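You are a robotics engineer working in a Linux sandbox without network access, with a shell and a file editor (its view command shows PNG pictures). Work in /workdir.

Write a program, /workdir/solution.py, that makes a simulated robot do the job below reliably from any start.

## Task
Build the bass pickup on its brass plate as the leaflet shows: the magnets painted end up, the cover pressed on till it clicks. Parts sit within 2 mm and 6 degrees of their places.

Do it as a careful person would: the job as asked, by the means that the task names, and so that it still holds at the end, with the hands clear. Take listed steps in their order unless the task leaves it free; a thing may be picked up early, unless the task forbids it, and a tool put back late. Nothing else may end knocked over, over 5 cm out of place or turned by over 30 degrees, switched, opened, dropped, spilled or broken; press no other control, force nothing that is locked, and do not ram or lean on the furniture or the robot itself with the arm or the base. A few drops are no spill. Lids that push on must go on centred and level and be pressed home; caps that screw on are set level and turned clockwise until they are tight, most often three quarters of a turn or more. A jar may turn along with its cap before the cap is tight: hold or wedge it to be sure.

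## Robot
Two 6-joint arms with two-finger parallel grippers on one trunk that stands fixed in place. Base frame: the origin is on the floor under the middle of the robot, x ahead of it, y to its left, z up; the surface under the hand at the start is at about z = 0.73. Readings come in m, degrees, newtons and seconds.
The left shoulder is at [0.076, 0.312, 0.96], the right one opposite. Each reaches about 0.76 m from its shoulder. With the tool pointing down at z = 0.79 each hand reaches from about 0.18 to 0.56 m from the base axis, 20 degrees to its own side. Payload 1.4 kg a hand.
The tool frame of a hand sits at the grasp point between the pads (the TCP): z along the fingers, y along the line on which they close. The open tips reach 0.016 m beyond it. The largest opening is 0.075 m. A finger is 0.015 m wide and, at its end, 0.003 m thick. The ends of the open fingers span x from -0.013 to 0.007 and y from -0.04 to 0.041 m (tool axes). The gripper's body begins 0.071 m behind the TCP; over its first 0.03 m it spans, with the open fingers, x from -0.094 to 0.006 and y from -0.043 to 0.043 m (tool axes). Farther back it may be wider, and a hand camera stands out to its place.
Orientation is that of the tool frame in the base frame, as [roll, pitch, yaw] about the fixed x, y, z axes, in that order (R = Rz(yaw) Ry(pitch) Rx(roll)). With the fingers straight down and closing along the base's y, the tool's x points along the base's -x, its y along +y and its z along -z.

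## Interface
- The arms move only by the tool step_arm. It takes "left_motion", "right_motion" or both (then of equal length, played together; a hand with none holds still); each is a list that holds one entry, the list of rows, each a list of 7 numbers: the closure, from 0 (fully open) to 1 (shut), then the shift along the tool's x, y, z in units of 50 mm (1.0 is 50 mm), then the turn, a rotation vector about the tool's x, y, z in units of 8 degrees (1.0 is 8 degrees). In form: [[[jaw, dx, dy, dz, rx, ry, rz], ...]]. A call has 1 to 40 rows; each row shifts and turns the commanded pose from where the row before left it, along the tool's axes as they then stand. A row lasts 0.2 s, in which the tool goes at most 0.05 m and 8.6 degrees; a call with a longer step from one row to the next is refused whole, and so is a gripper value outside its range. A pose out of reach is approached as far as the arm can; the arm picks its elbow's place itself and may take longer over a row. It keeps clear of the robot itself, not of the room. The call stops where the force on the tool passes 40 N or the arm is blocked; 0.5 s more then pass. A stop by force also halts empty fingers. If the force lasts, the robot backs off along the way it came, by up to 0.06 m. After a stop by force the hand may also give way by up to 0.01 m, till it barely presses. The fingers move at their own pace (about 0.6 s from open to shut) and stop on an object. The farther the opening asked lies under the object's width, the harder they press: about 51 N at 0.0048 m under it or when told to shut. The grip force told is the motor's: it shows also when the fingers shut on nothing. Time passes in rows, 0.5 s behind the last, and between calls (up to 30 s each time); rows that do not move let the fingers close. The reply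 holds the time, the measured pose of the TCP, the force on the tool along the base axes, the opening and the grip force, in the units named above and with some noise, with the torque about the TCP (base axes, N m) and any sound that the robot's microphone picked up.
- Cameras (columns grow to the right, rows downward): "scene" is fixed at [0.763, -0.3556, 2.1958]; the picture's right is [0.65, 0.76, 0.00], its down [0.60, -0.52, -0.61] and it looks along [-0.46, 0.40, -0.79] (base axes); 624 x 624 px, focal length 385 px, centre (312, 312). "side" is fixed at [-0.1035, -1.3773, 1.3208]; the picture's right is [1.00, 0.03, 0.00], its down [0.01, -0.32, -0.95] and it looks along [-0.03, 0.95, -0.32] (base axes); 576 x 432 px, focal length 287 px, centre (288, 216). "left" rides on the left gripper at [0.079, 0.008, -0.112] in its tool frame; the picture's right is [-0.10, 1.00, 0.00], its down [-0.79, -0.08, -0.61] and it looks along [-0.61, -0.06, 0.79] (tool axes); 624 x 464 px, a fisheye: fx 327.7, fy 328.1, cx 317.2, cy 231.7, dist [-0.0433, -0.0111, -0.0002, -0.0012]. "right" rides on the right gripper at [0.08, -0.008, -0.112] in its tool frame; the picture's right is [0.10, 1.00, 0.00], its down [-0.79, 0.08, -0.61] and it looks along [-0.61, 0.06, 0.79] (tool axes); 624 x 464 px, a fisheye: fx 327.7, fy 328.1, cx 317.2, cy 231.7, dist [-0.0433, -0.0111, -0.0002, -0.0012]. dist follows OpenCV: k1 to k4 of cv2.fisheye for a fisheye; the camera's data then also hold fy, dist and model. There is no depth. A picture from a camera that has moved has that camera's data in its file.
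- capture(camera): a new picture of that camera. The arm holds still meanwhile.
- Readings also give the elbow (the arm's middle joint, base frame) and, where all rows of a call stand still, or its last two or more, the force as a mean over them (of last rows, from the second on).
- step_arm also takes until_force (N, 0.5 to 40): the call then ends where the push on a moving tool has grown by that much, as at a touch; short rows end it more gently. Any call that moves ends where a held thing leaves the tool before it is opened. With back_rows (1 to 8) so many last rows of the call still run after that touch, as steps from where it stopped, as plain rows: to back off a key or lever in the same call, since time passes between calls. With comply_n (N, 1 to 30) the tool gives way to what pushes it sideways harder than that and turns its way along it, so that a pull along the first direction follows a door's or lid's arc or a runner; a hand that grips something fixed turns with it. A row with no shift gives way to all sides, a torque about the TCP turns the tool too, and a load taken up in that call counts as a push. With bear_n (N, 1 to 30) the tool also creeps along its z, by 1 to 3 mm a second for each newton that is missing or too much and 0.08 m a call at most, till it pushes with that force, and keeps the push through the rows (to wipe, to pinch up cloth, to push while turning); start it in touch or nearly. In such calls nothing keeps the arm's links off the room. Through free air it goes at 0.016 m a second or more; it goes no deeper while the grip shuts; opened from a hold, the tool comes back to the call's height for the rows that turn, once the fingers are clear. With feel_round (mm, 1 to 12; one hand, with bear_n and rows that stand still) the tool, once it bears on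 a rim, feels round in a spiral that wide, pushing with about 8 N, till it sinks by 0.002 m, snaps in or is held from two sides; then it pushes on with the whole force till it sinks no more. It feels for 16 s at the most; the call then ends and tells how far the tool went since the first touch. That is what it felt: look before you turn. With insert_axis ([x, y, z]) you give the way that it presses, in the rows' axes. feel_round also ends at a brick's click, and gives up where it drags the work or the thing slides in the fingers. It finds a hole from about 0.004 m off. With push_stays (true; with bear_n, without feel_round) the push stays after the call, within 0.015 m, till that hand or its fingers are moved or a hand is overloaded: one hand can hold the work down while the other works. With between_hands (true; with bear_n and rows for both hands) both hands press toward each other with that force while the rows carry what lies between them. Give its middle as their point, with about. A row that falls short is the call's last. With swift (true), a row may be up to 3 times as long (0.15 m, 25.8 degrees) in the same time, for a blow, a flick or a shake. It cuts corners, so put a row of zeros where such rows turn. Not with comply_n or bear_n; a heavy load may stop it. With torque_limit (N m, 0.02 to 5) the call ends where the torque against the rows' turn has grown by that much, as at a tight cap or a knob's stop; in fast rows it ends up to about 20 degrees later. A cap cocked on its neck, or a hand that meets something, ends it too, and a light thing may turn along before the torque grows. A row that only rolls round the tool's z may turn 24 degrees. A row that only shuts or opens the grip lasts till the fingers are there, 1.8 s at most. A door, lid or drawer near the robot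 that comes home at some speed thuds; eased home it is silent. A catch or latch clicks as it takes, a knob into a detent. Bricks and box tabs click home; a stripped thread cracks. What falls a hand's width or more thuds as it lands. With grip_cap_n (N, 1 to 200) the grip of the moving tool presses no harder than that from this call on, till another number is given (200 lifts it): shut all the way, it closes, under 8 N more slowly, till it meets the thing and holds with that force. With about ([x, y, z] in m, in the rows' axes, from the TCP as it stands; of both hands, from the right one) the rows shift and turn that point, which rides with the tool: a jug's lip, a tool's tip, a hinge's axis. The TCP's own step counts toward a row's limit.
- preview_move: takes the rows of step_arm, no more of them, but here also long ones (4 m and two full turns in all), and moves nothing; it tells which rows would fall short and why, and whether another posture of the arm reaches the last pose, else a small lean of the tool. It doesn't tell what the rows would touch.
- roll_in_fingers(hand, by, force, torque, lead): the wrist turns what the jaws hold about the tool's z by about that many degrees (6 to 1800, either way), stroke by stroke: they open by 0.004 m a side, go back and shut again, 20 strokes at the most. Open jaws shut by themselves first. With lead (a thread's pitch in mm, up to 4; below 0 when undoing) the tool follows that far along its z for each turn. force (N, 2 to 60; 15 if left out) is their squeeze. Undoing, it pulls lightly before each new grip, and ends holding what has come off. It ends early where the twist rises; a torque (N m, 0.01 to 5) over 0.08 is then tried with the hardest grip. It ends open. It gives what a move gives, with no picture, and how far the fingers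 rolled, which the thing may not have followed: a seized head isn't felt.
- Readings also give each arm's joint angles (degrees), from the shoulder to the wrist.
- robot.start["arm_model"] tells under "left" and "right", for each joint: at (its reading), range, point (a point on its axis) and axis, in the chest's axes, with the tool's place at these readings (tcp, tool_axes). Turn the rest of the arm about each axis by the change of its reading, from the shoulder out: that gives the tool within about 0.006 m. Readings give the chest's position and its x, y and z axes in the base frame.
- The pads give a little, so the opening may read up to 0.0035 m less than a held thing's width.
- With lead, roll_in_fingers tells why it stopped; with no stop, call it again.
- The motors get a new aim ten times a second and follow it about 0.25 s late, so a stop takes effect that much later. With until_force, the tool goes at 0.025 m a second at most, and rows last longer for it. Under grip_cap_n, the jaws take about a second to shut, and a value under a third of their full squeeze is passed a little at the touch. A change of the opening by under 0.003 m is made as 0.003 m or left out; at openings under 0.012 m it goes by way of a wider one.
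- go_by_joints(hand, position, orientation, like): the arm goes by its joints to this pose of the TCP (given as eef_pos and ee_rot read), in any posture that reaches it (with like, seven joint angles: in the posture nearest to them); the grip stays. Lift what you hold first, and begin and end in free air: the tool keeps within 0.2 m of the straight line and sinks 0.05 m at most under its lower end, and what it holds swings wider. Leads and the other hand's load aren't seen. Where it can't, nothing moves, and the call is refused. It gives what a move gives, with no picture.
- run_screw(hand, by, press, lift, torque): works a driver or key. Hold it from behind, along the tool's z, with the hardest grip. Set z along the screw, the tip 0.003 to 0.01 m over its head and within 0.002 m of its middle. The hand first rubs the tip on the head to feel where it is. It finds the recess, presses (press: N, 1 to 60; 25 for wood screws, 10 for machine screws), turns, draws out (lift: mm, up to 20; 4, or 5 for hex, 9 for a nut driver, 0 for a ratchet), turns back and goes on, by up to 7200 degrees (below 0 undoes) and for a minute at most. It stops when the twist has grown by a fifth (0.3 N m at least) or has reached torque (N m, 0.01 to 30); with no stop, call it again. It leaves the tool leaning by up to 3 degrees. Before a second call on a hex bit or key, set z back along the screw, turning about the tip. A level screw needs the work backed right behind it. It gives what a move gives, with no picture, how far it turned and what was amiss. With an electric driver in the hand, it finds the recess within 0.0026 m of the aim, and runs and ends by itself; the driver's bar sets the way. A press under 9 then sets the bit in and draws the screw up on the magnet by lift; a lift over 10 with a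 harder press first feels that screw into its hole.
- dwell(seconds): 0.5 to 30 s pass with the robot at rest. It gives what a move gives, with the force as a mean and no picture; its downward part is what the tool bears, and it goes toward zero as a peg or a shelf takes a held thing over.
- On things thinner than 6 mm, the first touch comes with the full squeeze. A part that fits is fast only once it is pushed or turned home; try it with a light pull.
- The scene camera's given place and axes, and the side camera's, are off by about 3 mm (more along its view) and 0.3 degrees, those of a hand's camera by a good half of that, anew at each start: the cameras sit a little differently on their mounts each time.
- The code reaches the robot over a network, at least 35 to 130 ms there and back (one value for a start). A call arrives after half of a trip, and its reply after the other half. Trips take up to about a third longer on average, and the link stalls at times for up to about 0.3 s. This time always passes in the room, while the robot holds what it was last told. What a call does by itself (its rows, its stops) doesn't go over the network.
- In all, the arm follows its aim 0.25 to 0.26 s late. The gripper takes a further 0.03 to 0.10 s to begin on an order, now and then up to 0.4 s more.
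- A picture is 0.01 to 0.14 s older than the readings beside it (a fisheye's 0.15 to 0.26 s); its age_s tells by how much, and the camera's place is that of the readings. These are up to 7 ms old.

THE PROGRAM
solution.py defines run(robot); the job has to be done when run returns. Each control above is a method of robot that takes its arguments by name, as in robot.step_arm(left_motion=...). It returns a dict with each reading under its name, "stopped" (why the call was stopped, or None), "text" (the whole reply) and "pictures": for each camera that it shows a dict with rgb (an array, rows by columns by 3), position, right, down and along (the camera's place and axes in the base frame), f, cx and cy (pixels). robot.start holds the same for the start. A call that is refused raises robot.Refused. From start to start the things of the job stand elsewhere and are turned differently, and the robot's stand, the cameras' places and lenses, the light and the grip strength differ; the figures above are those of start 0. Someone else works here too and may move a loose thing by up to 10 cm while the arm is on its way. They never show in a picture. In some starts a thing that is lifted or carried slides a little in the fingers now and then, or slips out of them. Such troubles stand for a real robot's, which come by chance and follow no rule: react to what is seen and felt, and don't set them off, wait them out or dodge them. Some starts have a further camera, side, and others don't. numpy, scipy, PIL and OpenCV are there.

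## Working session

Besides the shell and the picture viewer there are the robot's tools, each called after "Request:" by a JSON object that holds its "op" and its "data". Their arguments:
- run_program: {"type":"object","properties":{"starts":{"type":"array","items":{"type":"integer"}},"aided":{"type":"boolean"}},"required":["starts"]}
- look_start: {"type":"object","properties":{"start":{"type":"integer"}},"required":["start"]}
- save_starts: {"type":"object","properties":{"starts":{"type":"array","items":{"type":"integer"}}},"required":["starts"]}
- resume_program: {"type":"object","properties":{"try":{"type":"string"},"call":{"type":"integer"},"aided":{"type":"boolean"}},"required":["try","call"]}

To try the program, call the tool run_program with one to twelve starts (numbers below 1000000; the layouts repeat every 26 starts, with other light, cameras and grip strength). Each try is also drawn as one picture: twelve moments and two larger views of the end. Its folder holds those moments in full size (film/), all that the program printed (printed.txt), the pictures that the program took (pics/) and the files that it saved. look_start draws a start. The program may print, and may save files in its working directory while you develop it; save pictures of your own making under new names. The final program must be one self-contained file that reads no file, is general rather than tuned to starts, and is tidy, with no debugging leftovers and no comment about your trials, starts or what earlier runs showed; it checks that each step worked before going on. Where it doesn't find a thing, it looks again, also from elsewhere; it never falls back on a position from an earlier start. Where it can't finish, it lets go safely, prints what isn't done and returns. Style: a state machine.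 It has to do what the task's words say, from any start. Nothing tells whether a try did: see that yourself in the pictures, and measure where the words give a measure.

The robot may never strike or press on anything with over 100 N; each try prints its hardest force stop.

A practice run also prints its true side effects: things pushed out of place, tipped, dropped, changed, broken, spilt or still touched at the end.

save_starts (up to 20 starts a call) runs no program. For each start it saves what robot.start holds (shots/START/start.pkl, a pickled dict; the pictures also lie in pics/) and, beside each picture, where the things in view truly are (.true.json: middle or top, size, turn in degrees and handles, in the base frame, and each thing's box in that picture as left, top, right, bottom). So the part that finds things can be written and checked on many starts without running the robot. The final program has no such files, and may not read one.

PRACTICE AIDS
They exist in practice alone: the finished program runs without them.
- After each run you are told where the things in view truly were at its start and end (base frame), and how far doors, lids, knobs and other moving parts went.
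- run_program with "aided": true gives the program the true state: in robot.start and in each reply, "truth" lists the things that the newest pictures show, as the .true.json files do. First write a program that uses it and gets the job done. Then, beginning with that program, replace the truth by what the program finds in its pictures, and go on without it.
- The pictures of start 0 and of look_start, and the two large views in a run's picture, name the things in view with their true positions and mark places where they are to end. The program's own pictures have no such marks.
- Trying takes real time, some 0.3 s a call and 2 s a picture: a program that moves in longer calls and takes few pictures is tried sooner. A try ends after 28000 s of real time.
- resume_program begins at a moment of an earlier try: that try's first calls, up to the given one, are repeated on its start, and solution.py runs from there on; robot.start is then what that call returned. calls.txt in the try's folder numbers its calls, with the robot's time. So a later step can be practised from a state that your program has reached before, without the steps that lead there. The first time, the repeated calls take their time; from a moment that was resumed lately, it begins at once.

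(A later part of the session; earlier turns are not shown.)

```bash
cd /workdir && wc -l src/*.py && cat src/c_search.py
```

```text
  131 src/a_geometry.py
  197 src/b_vision.py
  166 src/c_search.py
  261 src/d_arm.py
  328 src/e_bench.py
  255 src/f_plan.py
  461 src/g_job.py
 1799 total
CLOSE_VIEW = 230.0


def find_board(view):
    """Seeks the wooden board on the green table, in a view whose pose is given in the base frame."""
    step = 5.0
    xs, ys = np.arange(200, 850, step), np.arange(-600, 600, step)
    colours, seen = view.plan(xs, ys, BOARD_TOP_IN_BASE)
    wood = (colours[..., 0] - colours[..., 1]) / (colours[..., 0] + colours[..., 1])
    wood = (np.clip(wood - 0.04, -0.07, 0.07) * seen).astype(np.float32)
    offsets = np.stack(np.meshgrid(*[np.arange(-270, 271, step)] * 2, indexing="ij"), -1)
    guesses = []
    for yaw in range(-24, 25, 6):
        outside = (np.abs(offsets @ turn(Z, yaw)[:2, :2]) - BOARD_HALF).max(-1)
        match = cv2.filter2D(wood, -1, np.select([outside < 0, outside < 35], [1, -1.5]).astype(np.float32),
                             borderType=cv2.BORDER_CONSTANT)
        i, j = np.unravel_index(match.argmax(), match.shape)
        guesses.append((match[i, j], xs[i], ys[j], yaw))
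    _, x, y, yaw = max(guesses)
    for shift in ((0, 0), (0, 25), (0, -25), (20, 0), (-20, 0)):
        pose = flat(x + shift[0], y + shift[1], BOARD_TOP_IN_BASE, yaw)
        pose = view.fit(pose, BOARD_OUTLINE, (40, 30, 20, 12, 8), (20, 20, 20, 6, 6, 6), pivot=view.pose).pose
        fit = view.fit(pose, BOARD_EDGES, (6, 4, 3, 2), (10, 10, 10, 3, 3, 3))
        if fit.share > 0.75 and fit.met > 200:
            return fit
    return None


def likely_places(view, kind, mask):
    """Where the picture, seen from above, has a coil's dark holes or a cover's dark body."""
    step = 2.0
    xs, ys = np.arange(-260, 240, step), np.arange(-380, 380, step)
    colours, seen = view.plan(xs, ys, 10.0, mask)
    seen = seen.astype(np.float32)
    light = colours @ GREY
    light = ((light / np.median(light[seen > 0]) / 2 if kind == "coil" else np.log(light)) * seen).astype(np.float32)
    offsets = np.stack(np.meshgrid(*[np.arange(-64, 65, step)] * 2, indexing="ij"), -1)
    best, best_yaw = np.zeros(seen.shape), np.zeros(seen.shape)
    for yaw in range(-90, 90, 6):
        local = offsets @ turn(Z, yaw)[:2, :2]
        outside = (np.abs(local) - np.array(SIZES[kind][:2]) / 2).max(-1)
        if kind == "coil":
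            from_hole = np.min([norm(local - (0, y), axis=-1) for y in HOLE_YS], 0)
            bright, dark = (outside < -1) & (from_hole > 6), from_hole < 4
        else:
            bright, dark = (outside > 4) & (outside < 14), outside < 0
        contrast = 0
        for sign, area in ((1, bright), (-1, dark)):
            kernel = (area / area.sum()).astype(np.float32)
            share = cv2.filter2D(seen, -1, kernel, borderType=cv2.BORDER_CONSTANT)
            mean = cv2.filter2D(light, -1, kernel, borderType=cv2.BORDER_CONSTANT) / np.maximum(share, 0.1)
            contrast = contrast + np.where(share > 0.6, sign * mean, -9)
        best_yaw[contrast > best] = yaw
        best = np.maximum(best, contrast)
    peaks = np.argwhere((best > 0.15) & (best == cv2.dilate(best, np.ones((21, 21)))))
    return [flat(xs[i], ys[j], 10.0, best_yaw[i, j]) for i, j in sorted(peaks, key=lambda p: -best[tuple(p)])[:4]]


def fit_roughly_known(view, kind, guess, mask):
    """Fits a coil or cover that may lie on the board or the table, or lean on an edge or on another thing."""
    eye, edges, half = view.pose[:3, 3], PART_EDGES[kind], SIZES[kind][2] / 2
    seen_at = half if kind == "cover" else 2 * half
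    height = seen_at + TABLE * np.clip((np.abs(guess[:2, 3]) - BOARD_HALF).max() / 25, 0, 1)
    distance, fits = norm(guess[:3, 3] - eye), []
    wide, rise = float(np.clip(2000 / distance, 5, 14)), 2.0 if distance < CLOSE_VIEW + 30 else 0.25
    leans = (0, 25, -25) if kind == "coil" else (0, 12, -12, 28, -28)
    for lift, lean in itertools.product((0, 8, 18) if rise > 1 else (0,), leans):
        point = eye + (guess[:3, 3] - eye) * (eye[2] - height - lift) / (eye[2] - guess[2, 3])
        pose = frame(point, turn(Z, yaw_of(guess)) @ turn(Y, lean)) @ frame((0, 0, 2 * half - seen_at))
        if kind == "cover":
            pose = view.fit(pose, edges[edges[:, 9] > 0], (wide, wide, 4), (8, 8, 0.3, 0.5, 0.5, 8), mask).pose
        pose = view.fit(pose, edges, (wide, 4), (5, 5, 0.04 * wide, 2, 2, 5), mask).pose
        fits.append(view.fit(pose, edges, (3, 2, 2), (3, 3, rise, 3, 3, 3), mask))
    best = max(fits, key=lambda fit: fit.met - 0.1 * tilt_of(fit.pose) - 0.3 * fit.pose[2, 3])
    a_hole_off = [view.fit(best.pose @ frame(way * (HOLE_YS[1] - HOLE_YS[0]) * Y), edges, (4, 3, 2), (3, 3, rise, 3, 3, 3), mask)
                  for way in (1, -1)]
    return max(best, *a_hole_off, key=lambda fit: fit.met)


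def toppled_coil(view, mask):
    """The pose of a coil that lies on its side, told by the strip of its winding seen from above, or None."""
    xs, ys = np.arange(-220.0, 200), np.arange(-330.0, 330)
    colours, seen = view.plan(xs, ys, 18.0, mask)
    red, green, blue = np.moveaxis(colours, -1, 0)
    copper = (seen & (red > 50) & (red > 1.8 * green) & (blue < 0.45 * green)).astype(np.uint8)
    copper = cv2.morphologyEx(copper, cv2.MORPH_CLOSE, np.ones((3, 3)))
    for contour in cv2.findContours(copper, cv2.RETR_EXTERNAL, cv2.CHAIN_APPROX_SIMPLE)[0]:
        (j, i), sides, angle = cv2.minAreaRect(contour)
        pose = flat(xs[0] + i, ys[0] + j, SIZES["coil"][0], 90 * (sides[1] > sides[0]) - angle)
        eye = place(inv(pose), view.pose[:3, 3])
        if 7.5 < min(sides) < 13 and 70 < max(sides) < 92 and abs(eye[0]) < 0.55 * eye[2] and norm(eye) < 280:
            return pose
    return None


def painted(colours):
    """Which of these colours are those of the magnets' paints."""
    red, green, blue = np.moveaxis(colours, -1, 0)
    return {"red": (red > 60) & (red > 1.85 * green) & (blue > 0.45 * green),
            "blue": (blue > 30) & (blue > green) & (blue > 0.92 * red)}


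class Patch:
    """A patch of paint in a picture, to be compared with drawings of a magnet."""

    def __init__(self, view, kind, area, mask):
        self.view, self.kind = view, kind
        self.middle = np.argwhere(area).mean(0)[::-1]
        self.point = view.point_at(self.middle, 15)
        self.corner = left, top = np.maximum(self.middle.astype(int) - 55, 0)
        window = np.s_[top:top + 110, left:left + 110]
        self.area, self.seen, colours = area[window], mask[window] == 0, view.rgb[window]
        blue, greyness = colours[..., 2], colours[..., 2] / (colours[..., 0] + 5)
        steel = np.minimum((greyness - np.median(greyness[self.seen])) / 0.1 - 1, (blue / blue[self.seen].mean() - 1) * 4)
        self.steel = np.clip(steel, -1, 1) * self.seen * ~np.any(list(painted(colours).values()), 0)

    def meets(self, other):
        """The point that shows in both patches, or None."""
        eyes = np.array([patch.view.pose[:3, 3] for patch in (self, other)])
        rays = np.array([patch.view.ray(patch.middle) for patch in (self, other)])
        if other.kind != self.kind or rays[0] @ rays[1] > np.cos(np.radians(15)):
            return None
        points = eyes + rays * np.linalg.lstsq(rays.T * (1, -1), eyes[1] - eyes[0], rcond=None)[0][:, None]
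        return points.mean(0) if norm(points[0] - points[1]) < 3 and TABLE < points[0, 2] < 40 else None

    def compare(self, magnet):
        """How well a magnet accounts for the patch, and by what level shift it would do so better.

        A toppled magnet's steel mirrors the ceiling and shows light grey; an upright one's mirrors the ground.
        """
        end, length = magnet.painted_end, SIZES[self.kind][2]
        band = min(PAINT_LENGTH, length - SIZES["coil"][2]) if magnet.seat else PAINT_LENGTH
        rims = self.view.pixels(place(end, MAGNET_RIM - np.outer((0, band, length), Z)[:, None]))
        rims = np.round((rims - self.corner) * 16).astype(np.int32)
        drawing = np.zeros(self.area.shape, np.uint8)
        for piece in (2, 1) if place(inv(end), self.view.pose[:3, 3])[2] > -band else (1, 2):
            cv2.fillConvexPoly(drawing, cv2.convexHull(np.vstack(rims[piece - 1:piece + 1])), piece, shift=4)
        paint = (drawing == 1) & self.seen
        if not paint.any():
            return 0.0, np.zeros(3)
        steel = self.steel[drawing == 2].sum() / self.area.sum() * magnet.toppled
        drawn_at, z = np.argwhere(paint).mean(0)[::-1] + self.corner, end[2, 3]
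        return ((paint & self.area).sum() / (paint | self.area).sum() + 0.15 * steel,
                self.view.point_at(self.middle, z) - self.view.point_at(drawn_at, z))


def paint_patches(view, kind, mask):
    """The patches of a paint, on or near the board, that are about as large as a magnet's end."""
    _, labels, stats, middles = cv2.connectedComponentsWithStats((painted(view.rgb)[kind] & (mask == 0)).astype(np.uint8))
    for label in np.flatnonzero(stats[1:, cv2.CC_STAT_AREA] > 30) + 1:
        area, point = labels == label, view.point_at(middles[label], 15)
        distance, colour = norm(point - view.pose[:3, 3]), np.median(view.rgb[area], 0)
        vivid, near = colour @ PAINTS[kind] > 0.25 * colour.max(), (np.abs(point[:2]) - BOARD_HALF).max() < 60
        if vivid and near and distance < 300 and 25 < area.sum() * (distance / view.focal[0]) ** 2 < 220:
            yield Patch(view, kind, area, mask)


def leaflet_foot(view, mask):
    """The x of the leaflet's lower edge, or None where it doesn't show."""
    xs = np.arange(BOARD_HALF[0] + 15, 380, 2.0)
    colours, seen = view.plan(xs, np.arange(-160, 160, 4.0), TABLE, mask)
    paper = cv2.erode((seen & (colours[..., 0] > colours[..., 1])).astype(np.uint8), np.ones((31, 11)))
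    feet = xs[paper.argmax(0)[paper.any(0)]] - 30
    return np.percentile(feet, 15) if len(feet) > 12 else None
```

```bash
cd /workdir && cat src/e_bench.py
```

```text
class Part:
    """A coil, magnet, cover or the plate. seat is the place in the pickup that it has taken.

    A toppled coil lies on its side. A toppled magnet counts as a little bar, with y toward its painted end.
    """

    def __init__(self, kind, pose, seat=None, toppled=False):
        self.kind, self.pose, self.seat, self.toppled = kind, pose, seat, toppled
        self.round = kind in MAGNETS and not toppled
        self.size = np.array(SIZES[kind])[[0, 1, 2] if not toppled else [0, 2, 1] if kind in MAGNETS else [2, 1, 0]]
        self.seen_from = np.inf
        heights = (0, -self.size[2])
        if self.round:
            self.outline = np.vstack([circle(0, 0, z, self.size[0] / 2, ANY, 8)[:, :3] for z in heights])
        else:
            self.outline = box_corners(*centred(self.size[:2] / 2), heights)

    @property
    def middle(self):
        return place(self.pose, (0, 0, -self.size[2] / 2))

    @property
    def painted_end(self):
        """A magnet's end face, with z out of it."""
        return self.pose @ frame(self.size * (0, 0.5, -0.5), turn(X, -90)) if self.toppled else self.pose

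    def gap_to(self, points):
        local = place(inv(self.pose), points) + (0, 0, self.size[2] / 2)
        if self.round:
            local = np.c_[norm(local[:, :2], axis=1), np.zeros(len(local)), local[:, 2]]
        return gap_to_box(local, self.size / 2)

    def width_for(self, grip):
        """How wide the part is between the fingers of a hand at this pose in its frame."""
        return self.size[0] if self.round else self.size[:2] @ np.abs(grip[:2, 1]) / norm(grip[:2, 1])

    def spun(self, pose, spin):
        """A pose for this part, turned about the vertical through its middle."""
        return turned_about(pose, place(pose, (0, 0, -self.size[2] / 2)), turn(Z, spin))

    def level(self, height):
        self.pose = flat(*self.pose[:2, 3], height, yaw_of(self.pose))


def gap_to_box(points, half):
    beyond = np.abs(points) - half
    return norm(np.maximum(beyond, 0), axis=1) + np.minimum(beyond.max(1), 0)


class Seat:
    """A place in the pickup, given on the plate."""

    def __init__(self, kind, x, y):
        self.kind = kind
        self.on_plate = frame((x, y, SIZES[kind][2]))


SEATS = ([Seat("coil", x, 0) for x in (ROW_X, -ROW_X)]
         + [Seat(colour, x, y * side) for colour, y in (("red", HOLE_YS[2]), ("blue", HOLE_YS[3]))
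            for x in (ROW_X, -ROW_X) for side in (-1, 1)]
         + [Seat("cover", 0, 0)])
WANTED = {kind: sum(seat.kind == kind for seat in SEATS) for kind in ("coil", "cover", *MAGNETS)}
FIXTURES = [((0, 0, TABLE - 50), (2000, 2000, 50)), ((0, 0, TABLE / 2), (*BOARD_HALF, -TABLE / 2)),
            ((0, np.mean(RACK_Y), 0), (RACK_X[1], np.ptp(RACK_Y) / 2, RACK_TOP)), ((0, 0, 0), (33.4, 62.5, 1.9))]
NEARBY = sorted(itertools.product(range(-70, 71, 7), range(-70, 71, 7), [0]), key=norm)[:317]
NEST = frame((0, 0, PLATE_TOP))


class Bench:
    """What is known of the things on the bench, kept up to date from the hand cameras."""

    def __init__(self):
        self.plate = Part("plate", NEST)
        self.parts = []
        self.leaflet = np.inf
        self.last_loss, self.astray = None, set()

    def count(self, kind):
        return sum(part.kind == kind for part in self.parts)

    def missing(self):
        return [kind for kind, number in WANTED.items() if self.count(kind) < number]

    def forget(self, part):
        self.parts = [other for other in self.parts if other is not part]
        self.last_loss = part.pose[:2, 3]
        self.astray.add(part.kind)

    def taker_of(self, seat):
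        return next((part for part in self.parts if part.seat is seat), None)

    def pose_of(self, goal):
        """The pose of a seat or of a free spot; a magnet's seat goes by the coil that takes it."""
        if not isinstance(goal, Seat):
            return goal
        pose = self.plate.pose @ goal.on_plate
        coils = [part for part in self.parts if part.kind == "coil" and part.seat]
        if goal.kind in MAGNETS and len(coils) == 2:
            holes = np.vstack([place(coil.pose, [(0, y, 0) for y in HOLE_YS]) for coil in coils])
            pose[:2, 3] = holes[norm(holes - pose[:3, 3], axis=1).argmin(), :2]
        return pose

    def offset(self, part, goal):
        """How far beside and how far above its goal a part is, at its worst corner."""
        corners = np.zeros((1, 3)) if part.kind in MAGNETS else part.outline[part.outline[:, 2] == 0]
        actual = place(inv(self.pose_of(goal)) @ part.pose, corners)
        beside = min(norm(actual[:, :2] - way * corners[:, :2], axis=1).max() for way in (1, -1))
        return beside, actual[:, 2].max()

    def gap_to(self, points, but=None):
        """How near these points come to anything."""
        gaps = [gap_to_leaflet(points, self.leaflet).min() - 10]
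        gaps += [gap_to_box(points - middle, half).min() for middle, half in FIXTURES]
        gaps += [part.gap_to(points).min() for part in (self.plate, *self.parts) if part is not but]
        return min(gaps)

    def mask(self, view, target=None):
        """Hides the gripper and the parts; with a target, only the parts that may be in front of it."""
        mask, eye = view.blind.copy(), view.pose[:3, 3]
        for part in self.parts:
            nearer = target and norm(part.middle - eye) < norm(target.middle - eye)
            if not target or part is not target and part.pose[2, 3] > target.pose[2, 3] + (-8 if nearer else 1):
                view.cover_up(mask, place(part.pose, part.outline), 2)
        return mask

    def look(self, arm):
        """Takes a picture and brings the hand's pose and the parts' poses up to date."""
        view = View(arm.picture(), arm.pose @ arm.mount)
        view.hide_gripper(arm.pose, arm.opening)
        self.locate(arm, view)
        if arm.load:
            self.follow_load(arm, view)
        for part in (self.plate, *self.parts):
            if part is self.plate or part.seat:
                self.follow_seated(view, part)
            elif part is not arm.load:
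                self.follow_loose(view, part)
        return view

    def locate(self, arm, view):
        """Finds from the board's edges where the camera is, trying nearby places if the expected one doesn't fit."""
        guess, best, most = view.pose, None, 0
        joints, share = arm.last_fit
        enough = min(share - 0.06, 0.92) if np.abs(arm.joints - joints).max() < 15 else 0.92
        for shift in NEARBY:
            reaches = (4, 3) if not best else (8, 5, 3) if best.share > 0.8 else (12, 8, 5, 3)
            fit = self.fit_board(arm, view, frame(shift) @ guess, reaches, np.repeat((5, 1), 3) * max(reaches[0] / 8, 1))
            merit = (fit.met + 8) / (fit.shown + 16) - norm(fit.pose[:3, 3] - guess[:3, 3]) / 600
            if merit > most:
                best, most = fit, merit
            as_expected = not any(shift) and (best.share > enough or best.shown < 25)
            if as_expected or best.met > 0.95 * best.shown + 2 or norm(shift) > 35 and best.share > 0.8:
                break
        best = self.fit_board(arm, view, best.pose, (3, 2), (2, 2, 2, 1, 1, 1))
        view.located = best.met >= 25 and best.share > (0.72 if best.met > 90 else 0.83)
        view.misses_board = best.shown > 80 and best.share < 0.6 and guess[2, 3] > 75
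        view.pose = best.pose if view.located else guess
        if view.located:
            arm.saw_itself_at(view.pose @ inv(arm.mount), 0.4 + 60 / best.met)
            arm.last_fit = (arm.joints, best.share)

    def fit_board(self, arm, view, camera, reaches, spread):
        """A fit whose pose is the camera's, starting from this one."""
        view.pose, tool = camera, camera @ inv(arm.mount)
        if arm.load:
            arm.load.pose = tool @ arm.load_in_hand
        fit = view.fit(np.eye(4), BOARD_EDGES, reaches, spread, self.mask(view), frame(tool[:3, 3]))
        fit.pose = inv(fit.pose) @ camera
        return fit

    @staticmethod
    def share_in_view(view, part, mask):
        return view.is_clear(mask, view.pixels(place(part.pose, PART_EDGES[part.kind][:, :3]))).mean()

    def follow_seated(self, view, part):
        """Refits the plate, or a coil on it, within the play that it has. Magnets and cover go by their seats."""
        if part.kind not in ("plate", "coil"):
            part.pose = self.pose_of(part.seat)
        elif view.located and norm(part.middle - view.pose[:3, 3]) < CLOSE_VIEW:
            mask, height = self.mask(view, part), part.pose[2, 3]
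            if self.share_in_view(view, part, mask) > 0.3:
                fit = view.fit(part.pose, PART_EDGES[part.kind], (4, 3, 2), (1, 1, 0.05, 0.05, 0.05, 1), mask)
                if fit.share > 0.75 and self.offset(Part(part.kind, fit.pose), part.seat or NEST)[0] < 1.6:
                    part.pose = fit.pose
                    part.level(height)

    def follow_loose(self, view, part):
        """Refits a coil or cover that lies in view, and forgets one that is no longer there."""
        distance = norm(part.middle - view.pose[:3, 3])
        close = distance < CLOSE_VIEW
        grazing = place(inv(part.pose), view.pose[:3, 3])[2] < 0.25 * distance
        if part.round or part.toppled or grazing or not (close or view.located and distance < part.seen_from):
            return
        edges, mask = PART_EDGES[part.kind], self.mask(view, part)
        in_view = self.share_in_view(view, part, mask)
        if in_view < (0.3 if close else 0.8):
            return
        spread = np.array((3, 3, 2, 3, 3, 3) if close else (3, 3, 0.2, 1, 1, 3))
        fit = view.fit(part.pose, edges, (4, 3, 2), spread, mask)
        if fit.share < 0.85 and close and in_view > 0.5:
            fit = max(fit, view.fit(part.pose, edges, (14, 10, 6, 4, 3, 2), spread, mask),
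                      fit_roughly_known(view, part.kind, part.pose, mask), key=lambda fit: fit.met)
        if fit.share > (0.7 if close and in_view > 0.5 else 0.8):
            part.pose, part.seen_from = fit.pose, distance
        elif close and in_view > 0.7:
            self.forget(part)

    def follow_load(self, arm, view):
        """Refits the part in the hand, where it may have slid."""
        part, edges, mask = arm.load, PART_EDGES[arm.load.kind], view.blind
        guess, spread = arm.pose @ arm.load_in_hand, np.array((1.5, 0.3, 2, 1, 3, 1))
        if part.toppled:
            part.pose = guess
            return
        if part.round:
            across_pads = place(arm.load_in_hand, edges[:, :3])[:, 1] - arm.load_in_hand[1, 3]
            edges, mask, spread = edges[np.abs(across_pads) < 3.2], 0 * mask, np.array((0.3, 0.1, 2, 0.01, 0.01, 0.01))
        pivot = arm.pose @ frame(GRIP_POINT)
        fit = view.fit(guess, edges, (4, 3, 2), spread, mask, pivot)
        if fit.share < 0.85:
            wide = view.fit(guess, edges, (14, 10, 6, 4, 3, 2), 2 * spread, mask, pivot)
            fit = wide if wide.met > 1.1 * fit.met else fit
        slid = not part.round or norm(fit.pose[:3, 3] - guess[:3, 3]) > 1.8
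        part.pose = fit.pose if fit.share > 0.55 and slid else guess
        arm.load_in_hand = inv(arm.pose) @ part.pose

    @staticmethod
    def paint_at(view, pose, mask):
        """The paint of a magnet at this pose: "red", "blue", None or "hidden". Under glare its side tells."""
        eye, paint = place(inv(pose), view.pose[:3, 3]), "hidden"
        near = MAGNET_RADIUS * eye * (1, 1, 0) / norm(eye[:2])
        top = np.vstack([circle(0, 0, -1, radius, ANY, 8)[:, :3] for radius in (1.5, 3)])
        side = [turn(Z, angle) @ near - depth * Z for angle in (-40, -15, 15, 40) for depth in (1.5, 2.5)]
        for points in (top, side):
            pixels = view.pixels(place(pose, points))
            if paint not in MAGNETS and view.is_clear(mask, pixels).mean() > 0.9:
                shares = painted(view.colours(pixels[None]))
                paint = next((colour for colour in MAGNETS if shares[colour].mean() > 0.5), None)
        return paint

    def fit_magnet(self, view, magnet, pose, spread, painted_length=PAINT_LENGTH):
        """Moves a magnet to where it shows near this pose, and tells whether it does."""
        edges = PART_EDGES[magnet.kind].copy()
        edges[:, 9] = painted_length
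        fit = view.fit(pose, edges, (6, 4, 3, 2), (*spread, 0.01, 0.01, 0.01))
        paint = self.paint_at(view, fit.pose, view.blind)
        shows = fit.met > 12 and fit.share > (0.7 if paint in (magnet.kind, "hidden") else 0.9)
        magnet.pose = fit.pose if shows else magnet.pose
        return shows

    def confirm_standing(self, view, magnet):
        """Refits a magnet in the rack or on the board, or forgets it if its painted end isn't there."""
        if not self.fit_magnet(view, magnet, magnet.pose, (1.5, 1.5, 0.01)):
            if self.paint_at(view, magnet.pose, view.blind) not in (magnet.kind, "hidden"):
                self.forget(magnet)

    def confirm_inserted(self, view, magnet, seat):
        """Finds how high a magnet stands in its hole, or forgets it if its painted end isn't there."""
        magnet.pose = home = self.pose_of(seat)
        protrusion = magnet.size[2] - SIZES["coil"][2]
        for rise in range(0, 13, 3):
            if self.fit_magnet(view, magnet, raised(home, rise), (0.3, 0.3, 1.0), min(protrusion + rise, PAINT_LENGTH)):
                return
        if self.paint_at(view, home, view.blind) not in (magnet.kind, "hidden"):
            self.forget(magnet)

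    def search(self, view):
        """Adds a missing coil or cover that shows in this view, and magnets in the rack while none has gone astray."""
        self.search_for(view, "cover")
        self.search_for(view, "coil")
        pose = toppled_coil(view, self.mask(view)) if "coil" in self.missing() else None
        if pose is not None:
            coil, sight = Part("coil", pose, toppled=True), pose[:3, 3] - view.pose[:3, 3]
            coil.pose = frame(-sight / sight[2] * self.gap_to(place(pose, coil.outline))) @ pose
            self.parts.append(coil)
        for (x, y), colour in itertools.product(RACK_SLOTS, set(self.missing()) & set(MAGNETS) - self.astray):
            pose = frame((x, y, SIZES[colour][2]))
            if self.count(colour) < WANTED[colour] and self.gap_to(pose[None, :3, 3]) > 3:
                if self.paint_at(view, pose, self.mask(view)) == colour:
                    self.parts.append(Part(colour, pose))

    def search_for(self, view, kind):
        """Adds missing upright coils or the cover. One that has gone astray may lie on the rack or on other parts."""
        parts, parts_and_rack = self.mask(view), self.mask(view)
        view.cover_up(parts_and_rack, box_corners(RACK_X, RACK_Y, (0, RACK_TOP)), 1)
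        for passed_over, hidden in [(parts_and_rack, parts)] + [(view.blind, view.blind)] * (kind in self.astray):
            for guess in likely_places(view, kind, passed_over) if kind in self.missing() else ():
                fit = fit_roughly_known(view, kind, guess, hidden)
                sure = fit.share > {"cover": 0.72, "coil": 0.85}[kind] and fit.met > 0.62 * len(PART_EDGES[kind])
                new = all(part.gap_to(fit.pose[None, :3, 3])[0] > 5 for part in self.parts if part.kind == kind)
                if sure and new and kind in self.missing():
                    self.parts.append(Part(kind, fit.pose))

    def search_for_strays(self, view, earlier):
        """Adds missing magnets whose paint shows in this view and in an earlier patch. Gives the patches left over."""
        left_over = []
        for colour in MAGNETS:
            mask = view.blind.copy()
            for magnet in (part for part in self.parts if part.kind == colour):
                paint = np.vstack([MAGNET_RIM, MAGNET_RIM - PAINT_LENGTH * Z])
                view.cover_up(mask, place(magnet.painted_end, paint)[::2], 2)
            for patch in paint_patches(view, colour, mask):
                strays = (self.account_for(patch, other) for other in earlier if colour in self.missing())
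                magnet = next(filter(None, strays), None)
                if magnet:
                    self.parts.insert(0, magnet)
                elif colour in self.missing():
                    left_over.append(patch)
        return left_over

    def account_for(self, *patches):
        """The magnet, in a hole, standing or toppled, that best accounts for two patches, or None."""
        kind, point = patches[0].kind, patches[0].meets(patches[1])
        if point is None or any(part.gap_to(point[None])[0] < 0 for part in self.parts if part.kind in MAGNETS):
            return None
        postures = [Part(kind, np.eye(4))] + [Part(kind, frame(rotation=turn(Z, yaw) @ turn(X, slope)), toppled=True)
                                              for yaw in range(0, 360, 10) for slope in (0, 20, -20)]
        for magnet in postures:
            magnet.pose = frame(point - place(magnet.painted_end, -PAINT_LENGTH / 2 * Z)) @ magnet.pose
            for _ in range(2):
                magnet.pose = frame(np.mean([patch.compare(magnet)[1] for patch in patches], 0)) @ magnet.pose
                magnet.pose = raised(magnet.pose, -self.gap_to(place(magnet.pose, magnet.outline)))
        postures += [Part(kind, frame((x, y, SIZES[kind][2]))) for x, y in RACK_SLOTS]
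        postures += [Part(kind, self.pose_of(seat), seat) for seat in SEATS if seat.kind == kind and not self.taker_of(seat)]
        merits = [np.mean([patch.compare(magnet)[0] for patch in patches]) - tilt_of(magnet.pose) / 200 for magnet in postures]
        return postures[np.argmax(merits)] if max(merits) > 0.45 else None
```

```bash
cd /workdir && cat dev/t21.py && cat dev/drop.py && cat dev/res.sh && cat dev/r9.py && cat dev/r11.py && cat dev/r1.py
```

```text
"""regression: remove loose coils/cover from the bench at recorded looks, search again (astray), compare"""
import sys; sys.path.insert(0,'/workdir/dev')
from rl import *
n_ok=n_bad=n_miss=0
for run in sys.argv[2:]:
  L=looks(run)
  for n in L[:12:2]+L[12::int(sys.argv[1])]:
    b,a,pic,d=load(run,n)
    if a.load: continue
    v=b.look(a)
    if not v.located or v.pose[2,3]<100: continue
    loose=[p for p in b.parts if p.kind in('coil','cover') and not p.seat]
    if not loose or b.missing(): continue
    b.parts=[p for p in b.parts if p not in loose]; b.astray={'coil','cover'}; n0=len(b.parts); b.search(v)
    for p in b.parts[n0:]:
        e=min([norm(p.pose[:3,3]-q.pose[:3,3]) for q in loose if q.kind==p.kind])
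        if e>6 or p.toppled: n_bad+=1; print('BAD',run,n,nm(p),[nm(q) for q in loose if q.kind==p.kind],'d%.0f'%norm(p.middle-v.pose[:3,3]),flush=True)
        else: n_ok+=1
    for q in loose:
        if b.share_in_view(v,q,v.blind)>0.9 and norm(q.middle-v.pose[:3,3])<260 and not any(p.kind==q.kind and norm(p.pose[:3,3]-q.pose[:3,3])<6 for p in b.parts[n0:]): n_miss+=1; print('miss',run,n,nm(q),flush=True)
print(n_ok,n_bad,n_miss)
RNG = None; SPAN = (0.3, 1.0); TIMES = 1
def play(self, aims, **options):
    k = getattr(self, 'drop_at', None)
    if k is None: return _play(self, aims, **options)
    self.drop_at = None; rows, commanded = [], self.aim; k = min(int(k * len(aims)), len(aims) - 1); aims = aims[:k + 5]
    if len(aims) > 40: _play(self, aims[:-30]); k -= len(aims) - 30; aims = aims[-30:]; commanded = self.aim
    c = round(1 - (self.load.size[0] + 10) / 75, 3)
    for i, aim in enumerate(aims):
        step = inv(commanded) @ aim; row = np.round(np.r_[step[:3, 3] / 50, to_rotvec(step[:3, :3]) / 8], 3)
        commanded = commanded @ frame(row[:3] * 50, from_rotvec(row[3:] * 8)); rows.append([1.0 if i < k else c] + row.tolist())
    self.take_readings(self.robot.step_arm(**{self.side + "_motion": [rows]})); self.aim = commanded; self.closure = c
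    self.take_readings(self.robot.dwell(seconds=0.7))
    say('DROPPED', self.load.kind, 'at row', k, 'of', len(aims), 'hand', self.pose[:3, 3])
_play = Arm.play; Arm.play = play
DONE = []; _travel = Job.travel
def travel(self, arm, pose):
    global RNG
    RNG = RNG or np.random.default_rng(int(abs(arm.joints.sum()) * 1000))
    m = self.move
    if arm.load and m.to_seat and SEATS.index(m.goal) in DROPS and DONE.count(SEATS.index(m.goal)) < TIMES:
        DONE.append(SEATS.index(m.goal)); self.use(arm); self.rise(arm); arm.drop_at = RNG.uniform(*SPAN)
    _travel(self, arm, pose)
Job.travel = travel
#!/bin/bash
# res.sh devfile RUN CALL STATE [seed]
cd /workdir; f=$(ls /workdir/runs/$2/ck/$(printf %04d $3)_$4.pkl) || exit 1
sed "s#'RESUME'#'$f'#; s#'SEED'#'${5:-0}'#" $1 > /tmp/rr.py; dev/build.sh /tmp/rr.py
def run(robot):
    drive(robot, resume='RESUME', cap=1400)
RNG = None; SPAN = (0.3, 1.0); TIMES = 1
def play(self, aims, **options):
    k = getattr(self, 'drop_at', None)
    if k is None: return _play(self, aims, **options)
    self.drop_at = None; rows, commanded = [], self.aim; k = min(int(k * len(aims)), len(aims) - 1); aims = aims[:k + 5]
    if len(aims) > 40: _play(self, aims[:-30]); k -= len(aims) - 30; aims = aims[-30:]; commanded = self.aim
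    c = round(1 - (self.load.size[0] + 10) / 75, 3)
    for i, aim in enumerate(aims):
        step = inv(commanded) @ aim; row = np.round(np.r_[step[:3, 3] / 50, to_rotvec(step[:3, :3]) / 8], 3)
        commanded = commanded @ frame(row[:3] * 50, from_rotvec(row[3:] * 8)); rows.append([1.0 if i < k else c] + row.tolist())
    self.take_readings(self.robot.step_arm(**{self.side + "_motion": [rows]})); self.aim = commanded; self.closure = c
    self.take_readings(self.robot.dwell(seconds=0.7))
    say('DROPPED', self.load.kind, 'at row', k, 'of', len(aims), 'hand', self.pose[:3, 3])
_play = Arm.play; Arm.play = play
DONE = []; _travel = Job.travel
def travel(self, arm, pose):
    global RNG
    RNG = RNG or np.random.default_rng(int(abs(arm.joints.sum()) * 1000))
    m = self.move
    if arm.load and m.to_seat and SEATS.index(m.goal) in DROPS and DONE.count(SEATS.index(m.goal)) < TIMES:
        DONE.append(SEATS.index(m.goal)); self.use(arm); self.rise(arm); arm.drop_at = RNG.uniform(*SPAN)
    _travel(self, arm, pose)
Job.travel = travel
DROPS = (0, 1)
def run(robot):
    drive(robot, cap=700, stop=lambda job, state: job.bench.taker_of(SEATS[1]))
def run(robot):
    drive(robot, cap=1500)
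```

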